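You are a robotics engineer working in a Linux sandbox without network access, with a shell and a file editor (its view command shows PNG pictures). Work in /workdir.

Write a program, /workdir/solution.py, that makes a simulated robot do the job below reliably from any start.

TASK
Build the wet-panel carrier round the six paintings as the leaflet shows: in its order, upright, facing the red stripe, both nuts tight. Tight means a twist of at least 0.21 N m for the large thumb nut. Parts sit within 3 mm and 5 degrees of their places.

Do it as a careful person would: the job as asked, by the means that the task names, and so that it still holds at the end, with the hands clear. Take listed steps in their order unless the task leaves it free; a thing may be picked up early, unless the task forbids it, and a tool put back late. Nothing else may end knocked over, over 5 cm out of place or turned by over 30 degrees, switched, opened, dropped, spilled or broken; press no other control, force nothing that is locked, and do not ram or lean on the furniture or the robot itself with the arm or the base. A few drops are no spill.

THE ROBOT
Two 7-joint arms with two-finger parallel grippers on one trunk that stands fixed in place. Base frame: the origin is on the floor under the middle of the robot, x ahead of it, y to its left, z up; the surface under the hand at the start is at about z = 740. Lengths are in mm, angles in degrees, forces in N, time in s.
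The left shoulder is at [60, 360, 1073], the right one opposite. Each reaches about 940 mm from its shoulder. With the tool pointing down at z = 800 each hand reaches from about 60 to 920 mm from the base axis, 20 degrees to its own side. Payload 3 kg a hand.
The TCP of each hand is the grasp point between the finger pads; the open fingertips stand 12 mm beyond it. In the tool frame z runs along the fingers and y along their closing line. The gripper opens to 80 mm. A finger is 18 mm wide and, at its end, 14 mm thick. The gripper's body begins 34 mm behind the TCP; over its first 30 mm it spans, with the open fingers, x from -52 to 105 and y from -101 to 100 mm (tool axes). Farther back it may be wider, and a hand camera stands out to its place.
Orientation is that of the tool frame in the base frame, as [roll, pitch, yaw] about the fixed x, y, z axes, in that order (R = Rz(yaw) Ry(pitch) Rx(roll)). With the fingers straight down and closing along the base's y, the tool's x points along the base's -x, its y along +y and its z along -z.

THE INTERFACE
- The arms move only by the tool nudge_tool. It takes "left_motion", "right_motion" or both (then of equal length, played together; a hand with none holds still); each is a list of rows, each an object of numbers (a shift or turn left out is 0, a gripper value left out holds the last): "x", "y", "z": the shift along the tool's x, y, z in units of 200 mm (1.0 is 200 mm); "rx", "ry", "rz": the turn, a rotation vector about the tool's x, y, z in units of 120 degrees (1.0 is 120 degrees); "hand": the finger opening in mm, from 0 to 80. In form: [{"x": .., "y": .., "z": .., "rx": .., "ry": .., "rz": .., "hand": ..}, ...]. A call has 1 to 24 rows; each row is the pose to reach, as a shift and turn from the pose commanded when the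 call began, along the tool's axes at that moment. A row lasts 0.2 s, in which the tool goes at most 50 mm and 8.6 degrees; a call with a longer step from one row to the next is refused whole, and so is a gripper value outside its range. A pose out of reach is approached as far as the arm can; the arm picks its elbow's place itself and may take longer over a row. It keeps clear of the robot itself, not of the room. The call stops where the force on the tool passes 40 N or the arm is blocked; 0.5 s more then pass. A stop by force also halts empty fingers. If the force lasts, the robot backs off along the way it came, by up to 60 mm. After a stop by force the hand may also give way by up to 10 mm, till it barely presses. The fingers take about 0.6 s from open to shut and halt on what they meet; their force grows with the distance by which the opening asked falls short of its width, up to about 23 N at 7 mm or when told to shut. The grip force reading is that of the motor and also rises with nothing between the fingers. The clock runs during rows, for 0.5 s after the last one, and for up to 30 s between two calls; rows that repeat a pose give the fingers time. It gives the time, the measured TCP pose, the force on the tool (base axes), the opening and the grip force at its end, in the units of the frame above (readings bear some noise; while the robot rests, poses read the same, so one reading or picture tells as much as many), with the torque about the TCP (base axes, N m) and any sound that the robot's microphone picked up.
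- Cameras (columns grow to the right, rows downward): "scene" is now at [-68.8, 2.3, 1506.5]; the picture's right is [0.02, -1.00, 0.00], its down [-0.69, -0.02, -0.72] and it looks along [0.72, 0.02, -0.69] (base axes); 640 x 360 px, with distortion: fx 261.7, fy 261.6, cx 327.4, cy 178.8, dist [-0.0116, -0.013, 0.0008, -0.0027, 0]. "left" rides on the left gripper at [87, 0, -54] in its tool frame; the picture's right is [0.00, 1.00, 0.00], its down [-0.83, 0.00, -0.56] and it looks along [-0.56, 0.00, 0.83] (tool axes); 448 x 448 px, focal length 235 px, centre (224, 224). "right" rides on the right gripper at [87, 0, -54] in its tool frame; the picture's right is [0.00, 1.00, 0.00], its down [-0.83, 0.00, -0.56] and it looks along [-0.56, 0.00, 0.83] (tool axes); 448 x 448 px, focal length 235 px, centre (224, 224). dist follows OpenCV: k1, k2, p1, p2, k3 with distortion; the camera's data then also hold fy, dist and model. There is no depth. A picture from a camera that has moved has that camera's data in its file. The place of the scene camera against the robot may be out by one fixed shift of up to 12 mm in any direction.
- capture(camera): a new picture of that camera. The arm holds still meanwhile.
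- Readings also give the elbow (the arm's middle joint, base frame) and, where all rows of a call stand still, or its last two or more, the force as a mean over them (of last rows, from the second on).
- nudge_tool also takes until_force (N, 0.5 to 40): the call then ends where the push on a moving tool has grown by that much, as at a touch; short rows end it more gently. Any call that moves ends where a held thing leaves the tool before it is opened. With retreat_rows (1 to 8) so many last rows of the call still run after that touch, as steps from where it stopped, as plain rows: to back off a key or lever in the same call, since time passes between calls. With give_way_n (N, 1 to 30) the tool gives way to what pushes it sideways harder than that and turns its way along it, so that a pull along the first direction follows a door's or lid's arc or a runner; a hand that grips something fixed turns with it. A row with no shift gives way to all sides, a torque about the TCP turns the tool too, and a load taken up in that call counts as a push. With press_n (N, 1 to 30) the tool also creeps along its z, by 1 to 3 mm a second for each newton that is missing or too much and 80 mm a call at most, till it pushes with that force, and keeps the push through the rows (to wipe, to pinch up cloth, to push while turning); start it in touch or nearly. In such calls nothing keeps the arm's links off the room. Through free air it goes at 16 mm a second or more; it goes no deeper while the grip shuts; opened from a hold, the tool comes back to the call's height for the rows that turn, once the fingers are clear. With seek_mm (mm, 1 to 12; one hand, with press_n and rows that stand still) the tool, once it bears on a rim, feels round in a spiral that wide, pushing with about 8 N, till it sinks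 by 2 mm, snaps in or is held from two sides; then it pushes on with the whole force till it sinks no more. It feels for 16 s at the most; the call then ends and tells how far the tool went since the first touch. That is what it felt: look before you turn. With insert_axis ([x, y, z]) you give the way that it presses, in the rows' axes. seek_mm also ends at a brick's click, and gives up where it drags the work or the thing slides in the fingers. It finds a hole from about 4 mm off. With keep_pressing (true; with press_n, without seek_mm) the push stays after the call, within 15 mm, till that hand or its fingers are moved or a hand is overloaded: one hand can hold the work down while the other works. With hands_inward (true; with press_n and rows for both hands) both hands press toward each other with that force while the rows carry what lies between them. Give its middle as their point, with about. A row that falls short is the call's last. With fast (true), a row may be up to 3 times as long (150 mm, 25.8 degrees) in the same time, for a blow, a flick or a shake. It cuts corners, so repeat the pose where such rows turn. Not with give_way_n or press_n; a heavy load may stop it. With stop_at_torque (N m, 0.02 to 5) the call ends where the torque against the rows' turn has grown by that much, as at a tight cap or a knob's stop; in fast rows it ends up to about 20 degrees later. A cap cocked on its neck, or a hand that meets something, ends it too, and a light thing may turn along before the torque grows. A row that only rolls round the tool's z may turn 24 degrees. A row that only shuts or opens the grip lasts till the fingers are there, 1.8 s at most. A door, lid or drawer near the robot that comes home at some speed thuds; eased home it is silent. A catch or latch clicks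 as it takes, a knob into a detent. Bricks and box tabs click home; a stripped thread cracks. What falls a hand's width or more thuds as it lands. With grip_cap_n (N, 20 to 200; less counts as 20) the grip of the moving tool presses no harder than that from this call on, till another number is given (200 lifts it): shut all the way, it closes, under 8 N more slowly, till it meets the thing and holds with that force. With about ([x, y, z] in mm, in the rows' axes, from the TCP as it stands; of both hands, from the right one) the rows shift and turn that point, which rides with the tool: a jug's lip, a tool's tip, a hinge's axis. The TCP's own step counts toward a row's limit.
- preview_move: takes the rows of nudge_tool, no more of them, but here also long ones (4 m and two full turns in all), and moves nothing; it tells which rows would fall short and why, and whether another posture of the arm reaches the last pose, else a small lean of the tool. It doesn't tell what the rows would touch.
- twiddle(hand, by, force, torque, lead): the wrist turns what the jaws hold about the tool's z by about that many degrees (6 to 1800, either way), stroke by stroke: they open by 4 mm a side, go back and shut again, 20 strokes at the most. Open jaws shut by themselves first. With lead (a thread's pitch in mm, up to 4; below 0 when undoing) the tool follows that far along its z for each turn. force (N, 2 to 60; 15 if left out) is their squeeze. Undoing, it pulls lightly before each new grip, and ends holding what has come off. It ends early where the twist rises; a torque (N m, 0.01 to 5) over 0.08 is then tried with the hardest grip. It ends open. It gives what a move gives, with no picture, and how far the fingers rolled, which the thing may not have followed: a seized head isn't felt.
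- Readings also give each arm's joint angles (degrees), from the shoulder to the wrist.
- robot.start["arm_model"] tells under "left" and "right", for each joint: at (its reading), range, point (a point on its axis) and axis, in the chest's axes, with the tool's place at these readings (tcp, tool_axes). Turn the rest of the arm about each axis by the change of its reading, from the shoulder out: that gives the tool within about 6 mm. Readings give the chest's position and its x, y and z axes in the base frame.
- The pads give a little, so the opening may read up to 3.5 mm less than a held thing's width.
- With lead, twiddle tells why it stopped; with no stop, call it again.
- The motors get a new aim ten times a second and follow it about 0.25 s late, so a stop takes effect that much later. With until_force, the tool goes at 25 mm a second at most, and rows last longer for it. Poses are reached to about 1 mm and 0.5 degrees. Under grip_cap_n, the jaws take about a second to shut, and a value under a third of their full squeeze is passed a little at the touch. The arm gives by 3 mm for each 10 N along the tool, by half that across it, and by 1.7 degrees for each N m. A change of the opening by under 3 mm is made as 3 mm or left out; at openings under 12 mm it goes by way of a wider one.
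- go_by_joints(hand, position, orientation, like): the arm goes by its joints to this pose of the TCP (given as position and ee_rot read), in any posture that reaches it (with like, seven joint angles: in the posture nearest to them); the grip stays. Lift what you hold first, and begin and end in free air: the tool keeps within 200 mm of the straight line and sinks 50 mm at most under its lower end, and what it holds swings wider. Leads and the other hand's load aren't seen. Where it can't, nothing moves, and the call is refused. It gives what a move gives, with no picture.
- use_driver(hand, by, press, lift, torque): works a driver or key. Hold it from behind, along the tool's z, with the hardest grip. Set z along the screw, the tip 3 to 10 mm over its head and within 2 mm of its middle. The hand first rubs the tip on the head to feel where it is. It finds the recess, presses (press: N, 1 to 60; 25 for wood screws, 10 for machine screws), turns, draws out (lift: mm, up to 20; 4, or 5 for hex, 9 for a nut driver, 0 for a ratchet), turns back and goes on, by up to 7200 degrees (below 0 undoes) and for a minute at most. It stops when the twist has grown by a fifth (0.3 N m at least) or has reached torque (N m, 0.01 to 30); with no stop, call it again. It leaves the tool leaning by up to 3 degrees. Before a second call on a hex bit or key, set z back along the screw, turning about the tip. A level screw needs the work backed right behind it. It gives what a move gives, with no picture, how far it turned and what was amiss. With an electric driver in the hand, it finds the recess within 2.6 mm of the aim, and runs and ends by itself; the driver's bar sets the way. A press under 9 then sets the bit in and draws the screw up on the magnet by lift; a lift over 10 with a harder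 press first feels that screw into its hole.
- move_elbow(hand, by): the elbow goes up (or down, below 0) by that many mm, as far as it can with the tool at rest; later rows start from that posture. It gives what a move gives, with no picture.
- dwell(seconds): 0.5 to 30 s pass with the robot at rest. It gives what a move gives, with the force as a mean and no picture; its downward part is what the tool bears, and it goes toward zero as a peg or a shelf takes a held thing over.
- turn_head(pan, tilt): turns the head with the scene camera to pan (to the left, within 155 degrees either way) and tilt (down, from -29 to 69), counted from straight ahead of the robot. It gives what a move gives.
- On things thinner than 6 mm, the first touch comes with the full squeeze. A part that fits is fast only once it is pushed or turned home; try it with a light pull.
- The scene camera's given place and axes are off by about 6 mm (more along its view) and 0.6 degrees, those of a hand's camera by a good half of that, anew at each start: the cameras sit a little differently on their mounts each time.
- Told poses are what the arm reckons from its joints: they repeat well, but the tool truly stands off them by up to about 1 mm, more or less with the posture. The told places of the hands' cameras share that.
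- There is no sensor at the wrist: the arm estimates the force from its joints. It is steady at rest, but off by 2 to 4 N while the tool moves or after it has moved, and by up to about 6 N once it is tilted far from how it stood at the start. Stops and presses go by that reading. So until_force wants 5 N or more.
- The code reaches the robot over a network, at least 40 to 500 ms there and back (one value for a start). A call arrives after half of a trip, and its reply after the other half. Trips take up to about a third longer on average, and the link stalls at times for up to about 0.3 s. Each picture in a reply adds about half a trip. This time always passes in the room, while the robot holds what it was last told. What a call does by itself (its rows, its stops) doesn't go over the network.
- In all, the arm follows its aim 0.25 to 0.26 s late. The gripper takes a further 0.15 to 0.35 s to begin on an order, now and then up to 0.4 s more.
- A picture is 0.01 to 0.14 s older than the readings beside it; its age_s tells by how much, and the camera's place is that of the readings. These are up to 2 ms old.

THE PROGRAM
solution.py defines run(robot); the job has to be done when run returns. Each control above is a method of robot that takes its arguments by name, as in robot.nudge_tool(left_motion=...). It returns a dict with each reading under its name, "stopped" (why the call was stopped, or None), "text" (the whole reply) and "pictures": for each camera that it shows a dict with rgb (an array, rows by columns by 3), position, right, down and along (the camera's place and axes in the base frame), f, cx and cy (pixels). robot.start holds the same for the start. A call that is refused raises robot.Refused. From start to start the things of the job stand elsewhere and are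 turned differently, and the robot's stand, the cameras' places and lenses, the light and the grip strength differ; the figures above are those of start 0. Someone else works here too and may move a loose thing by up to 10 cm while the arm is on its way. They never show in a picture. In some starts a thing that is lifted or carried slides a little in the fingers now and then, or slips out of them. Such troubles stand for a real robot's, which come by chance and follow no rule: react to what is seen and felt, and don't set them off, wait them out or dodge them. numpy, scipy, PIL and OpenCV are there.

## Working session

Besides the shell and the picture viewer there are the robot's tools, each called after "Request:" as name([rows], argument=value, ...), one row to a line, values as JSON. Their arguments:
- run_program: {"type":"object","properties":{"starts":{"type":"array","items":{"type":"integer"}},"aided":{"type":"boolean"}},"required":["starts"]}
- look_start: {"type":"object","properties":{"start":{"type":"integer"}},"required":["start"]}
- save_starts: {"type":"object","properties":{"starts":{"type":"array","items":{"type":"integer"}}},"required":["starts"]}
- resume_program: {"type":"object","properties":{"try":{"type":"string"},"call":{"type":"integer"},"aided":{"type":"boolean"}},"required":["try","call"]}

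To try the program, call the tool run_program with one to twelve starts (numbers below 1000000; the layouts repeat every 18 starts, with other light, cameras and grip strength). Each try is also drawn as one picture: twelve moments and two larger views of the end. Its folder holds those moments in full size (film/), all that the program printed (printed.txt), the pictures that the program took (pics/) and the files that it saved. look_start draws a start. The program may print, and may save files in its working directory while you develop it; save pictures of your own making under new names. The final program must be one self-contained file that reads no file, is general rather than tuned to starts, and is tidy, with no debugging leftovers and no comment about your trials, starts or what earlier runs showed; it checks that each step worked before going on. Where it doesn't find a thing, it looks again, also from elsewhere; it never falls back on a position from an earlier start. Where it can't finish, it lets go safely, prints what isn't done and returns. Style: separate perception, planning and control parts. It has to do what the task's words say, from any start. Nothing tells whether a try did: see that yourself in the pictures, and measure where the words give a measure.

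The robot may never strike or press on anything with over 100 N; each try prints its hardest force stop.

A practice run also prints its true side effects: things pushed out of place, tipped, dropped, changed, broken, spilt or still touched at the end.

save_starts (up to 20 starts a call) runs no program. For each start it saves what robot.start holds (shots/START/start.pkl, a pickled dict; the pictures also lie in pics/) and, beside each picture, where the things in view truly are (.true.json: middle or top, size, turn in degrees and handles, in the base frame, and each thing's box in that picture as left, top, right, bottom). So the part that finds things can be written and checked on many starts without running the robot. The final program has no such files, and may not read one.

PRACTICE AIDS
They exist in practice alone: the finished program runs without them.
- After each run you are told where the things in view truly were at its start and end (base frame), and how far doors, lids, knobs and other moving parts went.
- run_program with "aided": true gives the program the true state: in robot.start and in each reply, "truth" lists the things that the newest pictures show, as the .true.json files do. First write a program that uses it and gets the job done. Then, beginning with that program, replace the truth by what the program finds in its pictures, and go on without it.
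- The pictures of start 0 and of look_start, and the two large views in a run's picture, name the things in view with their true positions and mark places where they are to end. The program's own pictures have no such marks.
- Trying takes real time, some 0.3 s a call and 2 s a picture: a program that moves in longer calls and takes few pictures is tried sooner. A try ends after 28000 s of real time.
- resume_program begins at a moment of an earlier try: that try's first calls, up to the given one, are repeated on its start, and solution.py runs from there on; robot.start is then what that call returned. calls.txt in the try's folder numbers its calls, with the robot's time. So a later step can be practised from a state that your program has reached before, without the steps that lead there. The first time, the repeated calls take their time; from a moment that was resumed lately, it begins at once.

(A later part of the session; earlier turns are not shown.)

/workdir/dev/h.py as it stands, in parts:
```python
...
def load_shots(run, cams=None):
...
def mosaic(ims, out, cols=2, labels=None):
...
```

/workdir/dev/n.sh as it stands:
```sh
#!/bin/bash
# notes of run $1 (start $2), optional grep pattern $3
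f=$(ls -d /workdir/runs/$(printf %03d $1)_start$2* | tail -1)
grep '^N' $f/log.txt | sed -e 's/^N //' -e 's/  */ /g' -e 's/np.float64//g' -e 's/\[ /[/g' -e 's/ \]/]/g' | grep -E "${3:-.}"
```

```bash
cd /workdir; for s in 108 109 110 111 112 113 114 115 116 118 119 120; do echo "-- $s"; dev/n.sh 45 $s "^(held|over|== choice|lowered|dipped)" | python -c "
import sys,re
for l in sys.stdin:
    if l.startswith('=='): call=l.split()[-1]; k=0; continue
    m=re.match(r'(\w+) ([a-z ]+?) (\[.*?\])( \[.*?\])?',l)
    if l.startswith('held'):
        v=[float(x) for x in m[4].strip(' []').split()]
        if max(map(abs,v))>2.4: print('  c'+call,l.strip()[:90])
    elif l.startswith('over'):
        v=[float(x) for x in m[3].strip('[]').split()]
        if max(map(abs,v))>2: print('  c'+call,l.strip()[:120])
    elif l.startswith('dipped') and 'False' in l: print('  c'+call,l.strip())
"; done; cat runs/045_start1*/log.txt | grep -E "^     " | sed -e 's/[0-9.]\+/N/g' | sort | uniq -c | sort -rn | cut -c1-220 | head -20
```

```text
-- 108
  c188 held guard [0.82 0.79] [-3. 0. 13.5 0. 1.6 0.]
  c231 held guard [0.88 0.85] [-12. -0. 9. 0. 5.6 0.]
  c231 held guard [0.82 0.8] [0. -0. 3. 0. -4.8 0.]
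-- 109
  c172 held guard [0.81 0.78] [0. -0. 9. -0. -8. 0.]
  c430 held handle [0.72 0.75] [0. 0. 4.5 0. 1.6 0.]
  c459 held nut [0.57 0.68] [-1.5 0. 3. 0. 0.8 0.]
-- 110
  c198 held guard [0.81 0.83] [-12. 0. 7.5 0. 5.6 0.]
  c198 held guard [0.46 0.53] [-3. 0. 1.5 0. 10.4 0.]
  c198 held guard [0.7 0.68] [-1.5 0. -1.5 0. 7.2 0.]
  c243 over purple painting [0.3 -0.1 4.2 -0.1 0.5 -0.2] 0.94 base [-0.2 -0.7 0.1] T d[-0.7 0.8 -0.9] yaw -0.5 tilt 1
  c243 over purple painting [0.3 -0.1 2.1 -0.1 0.4 -0.2] 0.89 base [-0. -0.7 -0.] T d[-0.5 0.7 -3.] yaw -0.5 tilt 3
  c243 over purple painting [0.4 -0.1 2.8 -0.2 0.2 -0.3] 0.91 base [-0.1 -0.7 -0.] T d[-0.1 0.4 -2.5] yaw -0.1 tilt 0
-- 111
  c129 held guard [0.76 0.74] [-12. -0. 4.5 0. 5.6 0.]
  c173 held guard [0.78 0.76] [-12. 0. 7.5 0. 4.8 0.]
  c173 held guard [0.81 0.82] [-4.5 0. 12. 0. 4.8 0.]
  c214 over purple painting [0.2 0. 4.6 -0. 0.3 -0.] 0.9 base [-0.1 -0.3 -0.1] T d[0.1 0.3 -2.5] yaw 0.3 tilt 3
  c214 held purple painting [0.87 0.84] [0. 0. 6. 0. 0.8 0.]
  c214 over purple painting [0.1 0. 3.7 0.2 -0.3 -0.] 0.82 base [-0.1 -0.1 -0.] T d[-0.6 0.5 -3.9] yaw 0.1 tilt 0
  c246 held blue painting [0.69 0.75] [0. 0. 10.5 0. 0. 0.]
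  c246 over blue painting [0.1 -0. 3.9 -0.1 0. 0.] 0.92 base [-0.8 0.3 -0.] T d[-0.1 0.5 0.3] yaw 0.2 tilt 4
  c246 over blue painting [0.1 -0. 4. 0.3 0.1 0.1] 0.91 base [-0.1 0.4 0.] T d[0.3 0.9 0.6] yaw 0.3 tilt 1
  c307 over yellow painting [-1.6 -0. 3.6 -0.1 0.4 0.1] 0.89 base [-0.1 0.1 0.1] T d[1. 1.2 -0.4] yaw 0.3 tilt 4
  c368 held red painting [0.83 0.81] [0. 0. 3. 0. 0. 0.]
  c368 over red painting [0.5 -0. 2.9 -0. 0.1 0.1] 0.85 base [-0.5 0.1 0.1] T d[0.6 0.5 -1.4] yaw -0.2 tilt 0
  c368 held red painting [0.84 0.82] [0. 0. 4.5 0. 0. 0.]
  c368 over red painting [0.2 -0. 4.3 0. 0.3 0.1] 0.91 base [-0.3 0.1 0.1] T d[0.4 0.9 -0.4] yaw -0.2 tilt 4
  c368 over red painting [0.6 -0.1 2.1 -0. -0.1 0.1] 0.83 base [-0.2 0.2 0.1] T d[-0.2 0.3 -1.8] yaw 0.2 tilt 0
-- 112
  c591 held nut [0.5 0.5] [0. 0. 0. 0. 4. 0.]
-- 113
  c141 held guard [0.63 0.67] [-3. -0. 1.5 0. -4.8 0.]
  c284 held green painting [0.67 0.77] [-1.5 0. 10.5 0. 0.8 0.]
-- 114
  c116 held wall [0.56 0.69] [-1.5 0. 1.5 0. 4. -0.]
-- 115
  c158 held wall [0.51 0.72] [-3. -0. 6. -0. 8. 0.]
  c158 over wall [2.3 -0. -0.8 -0.1 1. 0.2] 0.78 base [0. 0.2 -0.1] T d[-0.4 -0.2 0.7] yaw -0.2 tilt 1
  c185 held guard [0.68 0.68] [-1.5 0. 13.5 0. -6.4 0.]
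-- 116
  c140 over wall [-1.2 0. 2.2 -0.3 1.5 -0.1] 0.79 base [0.1 -0.2 -0.1] T d[0. -0.1 1.] yaw 0.0 tilt 2
  c140 over wall [-1.4 0. 2.3 -0.3 1.4 -0.1] 0.81 base [-0. -0. 0.1] T d[0.3 0. 1.6] yaw -0.0 tilt 0
  c140 over wall [-1.5 0. 2.1 -0.3 1.3 -0.1] 0.83 base [-0. -0.1 -0.] T d[0.1 -0.1 0.9] yaw -0.0 tilt 0
  c213 held guard [0.84 0.84] [-3. 0. 13.5 0. -2.4 0.]
  c352 held blue painting [0.8 0.8] [-1.5 0. 9. 0. 0.8 0.]
  c381 over green painting [-0.2 0. 2.9 0.1 -0.1 0.2] 0.95 base [-0. -0. -0.] T d[-0.5 -0.1 0.3] yaw 0.1 tilt 0
  c381 over green painting [-0.3 0. 2.8 -0. -0. 0.2] 0.95 base [0. -0. 0.] T d[-0.2 0. -0.5] yaw 0.0 tilt 4
  c381 over green painting [-0.4 0. 3.2 -0.3 -0.2 0.2] 0.91 base [-0.1 -0. 0.] T d[0.7 -0.6 0.3] yaw -0.3 tilt 0
-- 118
  c163 over wall [0.5 -0.1 -1.9 0.1 3.6 -1.] 0.52 base [-0.1 0.2 -0.1] T d[-2. 1.4 -5.9] yaw -1.0 tilt 8
  c163 held wall [0.58 0.71] [-7.5 0. 4.5 0. 5.6 -0.]
  c163 over wall [4.7 -0.3 -3.2 -0. 2. -0.2] 0.83 base [-0.4 0.4 -0.] T d[-0.9 1.1 0.5] yaw -0.2 tilt 4
  c163 over wall [4.7 -0.3 -3.2 0. 2.1 -0.2] 0.86 base [-0.4 0.4 -0.] T d[-0.3 0.6 0.7] yaw 0.1 tilt 0
  c311 over blue painting [0.3 0.1 2.8 -0. -0. -0.] 0.84 base [-0.1 -0.3 0.] T d[-0.3 -0.1 -2.3] yaw -0.0 tilt 0
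  c311 over blue painting [0.4 0.1 2.7 0. -0. -0.] 0.84 base [-0.1 -0.3 0.] T d[-1. -0.6 -2.1] yaw -0.3 tilt 4
  c311 over blue painting [0.2 0.1 2.3 0.2 -0.8 -0.] 0.77 base [0. -0.3 0.] T d[-0.2 0.1 -2.2] yaw -0.3 tilt 0
  c460 held bar [0.4 0.76] [0. 0. 3. 0. 4. 0.]
-- 119
  c276 over purple painting [0.3 -0. 2.8 0. 0.1 -0.] 0.96 base [0. -0. -0.1] T d[0.4 0.5 -0.1] yaw 0.2 tilt 0
  c276 over purple painting [0.4 -0. 2.5 0. 0.4 -0.] 0.97 base [0. 0.1 -0.] T d[-0.3 0.5 0.4] yaw 0.2 tilt 3
  c276 over purple painting [0.5 -0. 3.5 0.2 -0.7 -0.] 0.88 base [0. 0.1 -0.] T d[0.6 0.8 -2.3] yaw 0.2 tilt 0
  c368 over yellow painting [-0.5 0. 3.1 -0. 0.8 0.1] 0.93 base [-0. -0.1 -0.] T d[-0.5 -1.2 -0.6] yaw 0.2 tilt 1
-- 120
  c347 over blue painting [0.9 0.1 2.2 -0.3 0.3 -0.1] 0.92 base [0.1 -0.6 -0.] T d[-0.6 -0.3 -1.5] yaw 0.2 tilt 0
     18       stopped in row N (right hand): the force on the tool changed by as much as was asked; the commanded pose now lies on the row's line, as far along as the tool got
     13       stopped in row N (left hand): the force on the tool changed by as much as was asked; the commanded pose now lies on the row's line, as far along as the tool got
      4       stopped in row N (right hand): the held thing left the tool; the commanded pose is now the measured one
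      3       right hand out of reach, approached as far as the arm can: row N (row N: the arm is stretched; short by N mm and N degrees)
      2       the left tool went since the first touch: [N, N, -N] | stopped in row N (left hand): it sank and bears again, or is held from two sides; the commanded pose is now the measured one
      2       the left tool went since the first touch: [-N, N, -N] | stopped in row N (left hand): it sank and bears again, or is held from two sides; the commanded pose is now the measured one
      2       stopped in row N (left hand): the held thing left the tool; the commanded pose is now the measured one
      1       the right tool went since the first touch: [N, N, -N] | stopped in row N (right hand): it sank and bears again, or is held from two sides; the commanded pose is now the measured one
      1       the right tool went since the first touch: [N, -N, -N] | stopped in row N (right hand): it sank and bears again, or is held from two sides; the commanded pose is now the measured one
      1       the right tool went since the first touch: [-N, -N, -N] | stopped in row N (right hand): it sank and bears again, or is held from two sides; the commanded pose is now the measured one
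      1       heard: thud
```

```bash
cd /workdir/dev; python - <<'EOF'
from h import *
ims=[];lab=[]
for s,k in ((115,[-12,-9,-4]),(114,[-13,-10,-3])):
    V,c=load_shots(f'../runs/045_start{s}')
    i0=next(i for i,v in enumerate(V) if int(v.tag)>(348 if s==115 else 462))
    for v in ([V[i0-1],V[i0+8],V[i0+10]] if s==115 else [V[i0-1],V[i0+3],V[i0+5]]):
        ims.append(np.clip(v.rgb,0,255).astype(np.uint8)[::-1,::-1]); lab.append(f'{s} {v.tag}')
mosaic(ims,'../tmp/m1.png',3,lab)
EOF
grep -A4 "#462 nudge" ../runs/045_start114/log.txt | cut -c1-200 | tail -2; grep -c . ../runs/045_start114/calls.txt
```

```text
  #463 nudge l 1  [625.8, 56.4, 958.7] [-179.8, 0.1, 173.7] F [0.3, 0.1, 0.4] M [-0.09, 0.13, 0.06] gap 10.0 q [ 27  23   2 105   0  52  22] t 660.0 
  #464 nudge r 1  [329.8, -619.9, 1100.1] [180.0, 0.1, -179.9] F [-0.7, 1.0, 1.6] M [-0.08, 0.0, -0.21] gap 22.2 q [-42 -32  -2 146  -1  66 -43] t 661.2 
676
```

View /workdir/tmp/m1.png

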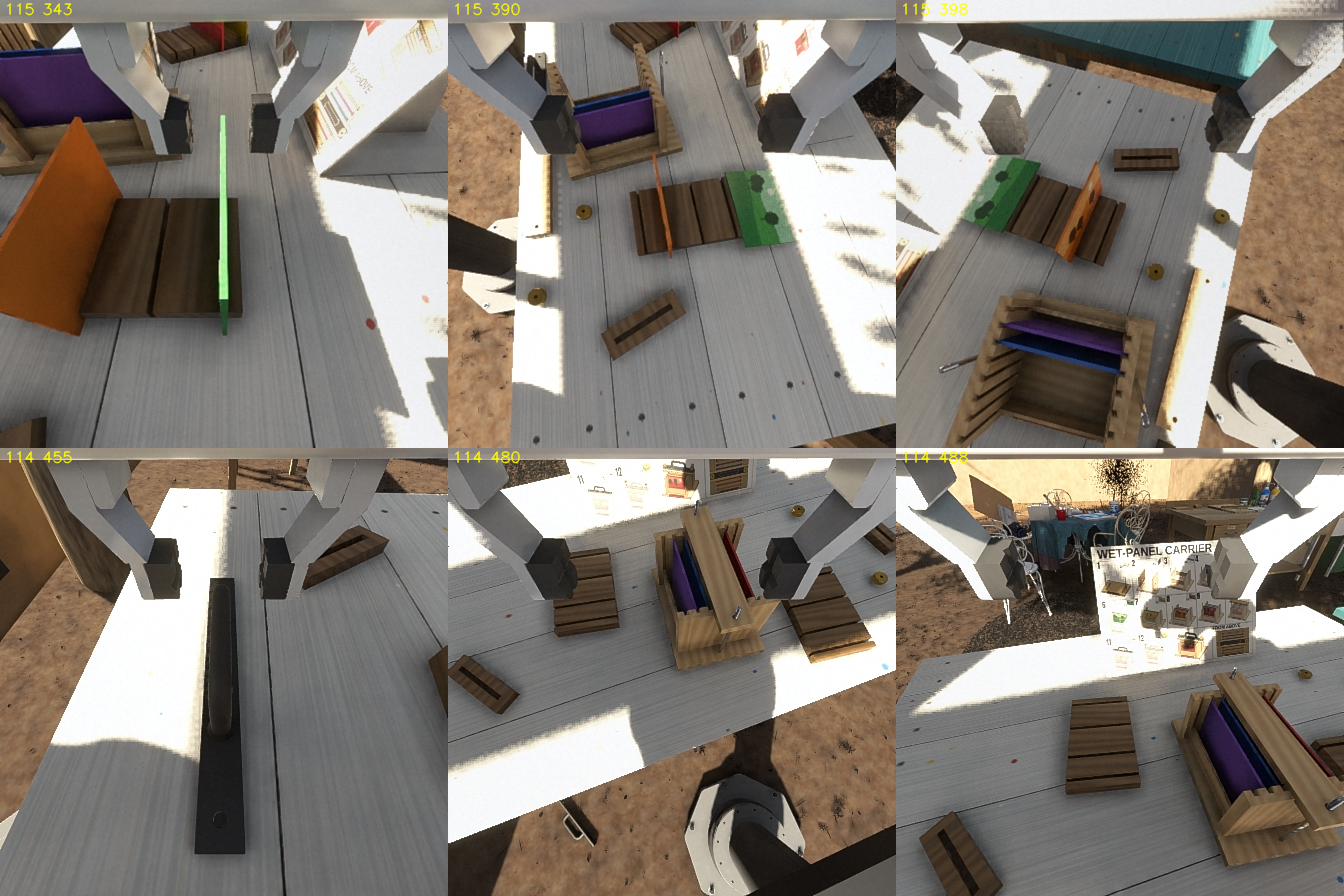

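```bash
cd /workdir; cat runs/045_start1*/log.txt | grep "^N confirm" | python -c "
import sys,re,collections
D=collections.defaultdict(list)
for l in sys.stdin:
    m=re.match(r'N confirm (.*?) (-?[\d.]+|inf) T',l); D[m[1].split()[-1]].append(float(m[2]))
for k,v in D.items(): print(k,len(v),sorted(v)[:2],sorted(v)[-4:])
"; for s in 108 109 110 111 112 113 114 115 116 118 119 120; do echo -n "$s: "; dev/n.sh 45 $s "^(nut |lowered|dipped.*False|loose|floor )" | awk '{ if ($1=="lowered") {if ($3>1.5) printf "%s | ", $0} else printf "%s | ", $0}' | cut -c1-330; echo; done; grep -h -B1 -A1 "out of reach" runs/045*/log.txt | sed -e 's/  */ /g' | cut -c1-200; dev/n.sh 45 110 "survey" | tail -1 | cut -c1-300;  dev/n.sh 45 116 "survey" | tail -1 | cut -c1-300
```

```text
wall 24 [-0.8, -0.8] [0.0, 0.2, 0.5, 0.8]
guard 24 [-0.7, -0.6] [0.3, 0.3, 0.5, 1.0]
painting 62 [-0.6, -0.6] [1.3, 1.4, 8.5, 8.9]
bar 9 [-0.0, 0.1] [0.7, 0.7, 0.8, 1.0]
handle 8 [-2.0, -0.1] [0.3, 1.2, 1.3, 1.5]
108: nut -0.1 | nut -0.1 | 

109: loose bar 0.44 | loose bar 0.41 | floor [0.6 -1.5 0.1] 0.83 95.0 T d[-0.6 -0. -0.5] yaw 0.2 tilt 0 | nut -2.2 | nut 0.2 | 

110: 
111: 
112: floor [-0.7 -1.7 0.2] 0.72 271.0 T d[0.5 -2.1 -0.5] yaw -0.7 tilt 0 | nut -0.6 | nut 0.6 | 

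113: nut -0.2 | nut -0.6 | 

114: loose bar 0.37 | 

115: floor [-0.3 1.7 -0.] 0.81 132.0 T d[-0.9 1.3 -0.5] yaw -0.5 tilt 0 | floor [0.8 -1.7 0.1] 0.92 244.0 T d[-0.3 -0.4 -0.5] yaw -0.5 tilt 0 | loose bar 0.38 | 

116: loose bar 0.44 | 

118: nut 0.0 | nut -1.3 | 

119: nut -0.5 | nut 0.1 | 

120: loose handle 0.42 | lowered wall 6.7 [0.1 -0. 0.5 -0.1 0.1 -0.1] 5.7 0.3 | nut -0.6 | floor [-2.1 0.8 -0.] 0.78 183.0 T d[-1.4 0.7 -0.5] yaw 0.2 tilt 0 | nut -0.4 | 

 #299 nudge r 1 [682.4, 123.4, 966.5] [-179.9, 3.4, 57.2] F [-0.4, -1.4, -1.6] M [0.41, 0.03, 0.06] gap 3.5 q [ 38 66 0 28 -2 89 -199] t 543.2 
 right hand out of reach, approached as far as the arm can: row 1 (row 1: the arm is stretched; short by 3.0 mm and 0.0 degrees)
 #300 nudge r 1 [682.3, 123.0, 967.7] [-179.9, 3.4, 57.2] F [-1.0, -1.4, -1.8] M [0.4, -0.03, 0.06] gap 3.5 q [ 38 66 0 28 -2 89 -199] t 544.4 
 #301 nudge r 1 [682.3, 123.0, 967.7] [-179.9, 3.3, 57.2] F [-0.9, -1.4, -1.8] M [0.42, -0.01, 0.07] gap 3.5 q [ 38 66 0 28 -2 89 -199] t 545.5 
 right hand out of reach, approached as far as the arm can: row 1 (row 1: the arm is stretched; short by 5.0 mm and 0.0 degrees)
 #302 nudge r 6 {'until_force': 7.0} [682.2, 123.1, 959.7] [-179.9, 3.4, 57.2] F [0.2, -1.7, -1.1] M [0.44, 0.09, 0.1] gap 3.5 q [ 38 64 0 34 -1 86 -199] t 547.7 
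 #303 nudge r 13 {'until_force': 7.0} [682.6, 124.6, 957.8] [-179.9, 3.3, 57.2] F [0.5, -2.6, -1.0] M [0.49, 0.1, 0.04] gap 3.5 q [ 39 66 -2 29 1 88 -199] t 549.4 
 right hand out of reach, approached as far as the arm can: row 4 (row 4: the arm is stretched; short by 3.0 mm and 0.0 degrees)
 #305 capture right shot 52
!!!! trouble can't make out the floor ['survey']
!!!! trouble can't make out the rack ['survey']
```

```bash
cd /workdir; grep -l "out of reach" runs/045*/log.txt; grep -H -B2 -E "^N confirm .* 8\.[59] " runs/045*/log.txt | grep ":N\|-N" | cut -c1-220; dev/n.sh 45 110 "^survey" | tail -1 | cut -c1-420;  dev/n.sh 45 116 "^survey" | tail -1 | cut -c1-420; dev/n.sh 45 120 | grep -B4 -A4 "lowered wall 6.7" | cut -c1-200; for s in 109 112 118; do grep -B4 "^N nut " runs/045_start$s/log.txt | grep -A1 "seek" | sed -e 's/  */ /g' | cut -c1-160; done; grep -h -B3 "^N over nut" runs/045*/log.txt | grep "^N over nut" | cut -c1-140 | head -8
```

```text
runs/045_start118/log.txt
runs/045_start114/log.txt-N seat purple painting [(0.73, [-0.2, -0.0]), (0.78, [8.4, -0.0]), (0.64, [20.0, -1.0])]
runs/045_start114/log.txt:N confirm purple painting 8.5 T d[-0.  -0.3  0. ] yaw -0.6 tilt 0
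runs/045_start114/log.txt-N seat orange painting [(0.78, [-0.5, -0.0]), (0.8, [7.5, 1.0]), (0.66, [19.7, 0.2])]
runs/045_start114/log.txt:N confirm orange painting 8.9 T d[ 0.8 -0.4  0. ] yaw -0.5 tilt 0
survey ['floor'] ['floor', (0.5)] ['rack', (0.84)] ['rack', (0.81)] ['handle', (0.79)] ['bar', (0.7)] ['stand', (0.89)] ['stand', (0.88)] ['nut', (0.72)] ['nut', (0.77)] floor 0.42
survey ['rack'] ['floor', (0.75)] ['rack', (0.89)] ['rack', (0.51)] ['handle', (0.87)] ['bar', (0.88)] ['stand', (0.92)] ['stand', (0.92)] ['nut', (0.78)] ['nut', (0.76)] rack 0.51
sight wall base [-0.1 0. -0.1] own [-0. 0.2 0. 0. 0. 0.] [0.89 65.54] T d[-0. 0.1 -0.5] yaw -0.1 tilt 0
over wall [-0.2 -0. 0.5 0.2 -0.1 0.1] 0.8 base [0. -0.1 -0.] T d[0.3 -0.3 0.8] yaw 0.2 tilt 0
over wall [0.7 0. -0.6 0. 0.4 0.1] 0.75 base [-0.1 -0.2 -0.] T d[0.1 0.3 -0.3] yaw 0.2 tilt 0
over wall [0.8 0. -0.2 -0. 0.5 -0.] 0.72 base [-0.1 -0.1 -0.] T d[-0.3 1.3 -0.2] yaw -0.0 tilt 0
lowered wall 6.7 [0.1 -0. 0.5 -0.1 0.1 -0.1] 5.7 0.3
over wall [0.4 0. -0.3 -0.1 0.6 0.] 0.76 base [-0.1 -0.1 0.] T d[0.4 0.6 0.2] yaw 0.0 tilt 0
over wall [0.5 0. -0.2 -0.1 0.7 0.] 0.79 base [-0.1 -0.1 -0.] T d[-0.1 0.9 0.5] yaw 0.0 tilt 0
lowered wall 0.4 [0.1 0. 0.1 -0.1 0.1 0.] -0.0 0.0
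seat wall [(0.89, [-0.9, -0.0]), (0.79, [-0.9, -0.0]), (0.26, [27.2, -1.3])]
 #483 nudge l 3 {'press_n': 6.0, 'seek_mm': 5.0} [646.1, 194.7, 900.5] [-180.0, 1.4, -38.4] F [0.6, -1.7, -0.5] M [0.27, -0.09, 0.01] gap 26.7 q [ 14 23 1 113 -
 the left tool went since the first touch: [-1.9, 0.7, -10.0] | stopped in row 3 (left hand): it sank and bears again, or is held from two sides; the commanded 
 #589 nudge l 3 {'press_n': 6.0, 'seek_mm': 5.0} [721.8, 182.9, 899.9] [-179.9, 0.9, -7.7] F [1.9, -0.4, 2.3] M [-0.03, 0.13, 0.11] gap 26.6 q [ 14 35 1 94 -1 5
 the left tool went since the first touch: [1.4, 0.1, -10.1] | stopped in row 3 (left hand): it sank and bears again, or is held from two sides; the commanded p
--
 #617 nudge r 3 {'press_n': 6.0, 'seek_mm': 5.0} [560.3, 59.0, 900.7] [179.8, -23.2, 7.6] F [0.1, 0.3, 3.7] M [0.14, 0.15, 0.09] gap 26.9 q [ 38 25 2 117 -36 22
 the right tool went since the first touch: [0.1, -0.7, -4.9] | stopped in row 3 (right hand): it sank and bears again, or is held from two sides; the commanded
N over nut [ 0.1 -0.   0.4  0.   0.6  0. ] 0.61 base [ 0.5  0.1 -0. ] T d[ 0.4 -0.7  0.5] yaw -66.5 tilt 1
N over nut [ 0.  -0.   0.2 -0.   0.7  0. ] 0.64 base [-0.2  0.2 -0. ] T d[ 0.4 -0.1  0.1] yaw 55.4 tilt 0
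N over nut [-0.2  0.  -0.3 -0.   0.6  0. ] 0.84 base [ 0.4 -0.3 -0. ] T d[ 1.3 -0.6  1.6] yaw -69.1 tilt 0
N over nut [-0.1 -0.  -0.3  0.   0.8 -0. ] 0.7 base [-0.1 -0.1 -0. ] T d[-0.  -0.6 -0.4] yaw -15.8 tilt 1
N over nut [ 0.   0.   0.5 -0.   1.3  0. ] 0.63 base [-0.3 -0.6  0. ] T d[-0.7 -0.9  0.5] yaw 57.7 tilt 0
N over nut [-0.1  0.   0.1 -0.   0.4 -0. ] 0.67 base [-0.5 -0.2 -0.1] T d[-1.   0.1 -0.5] yaw -82.2 tilt 0
N over nut [-0.1  0.  -0.1  0.   0.5  0. ] 0.63 base [ 0.2  0.2 -0.1] T d[0.9 0.1 0.1] yaw -10.0 tilt 0
N over nut [ 0.  -0.   0.3  0.   1.3 -0. ] 0.68 base [-0.1  0.1  0. ] T d[0.9 0.3 0.3] yaw 15.1 tilt 0
```

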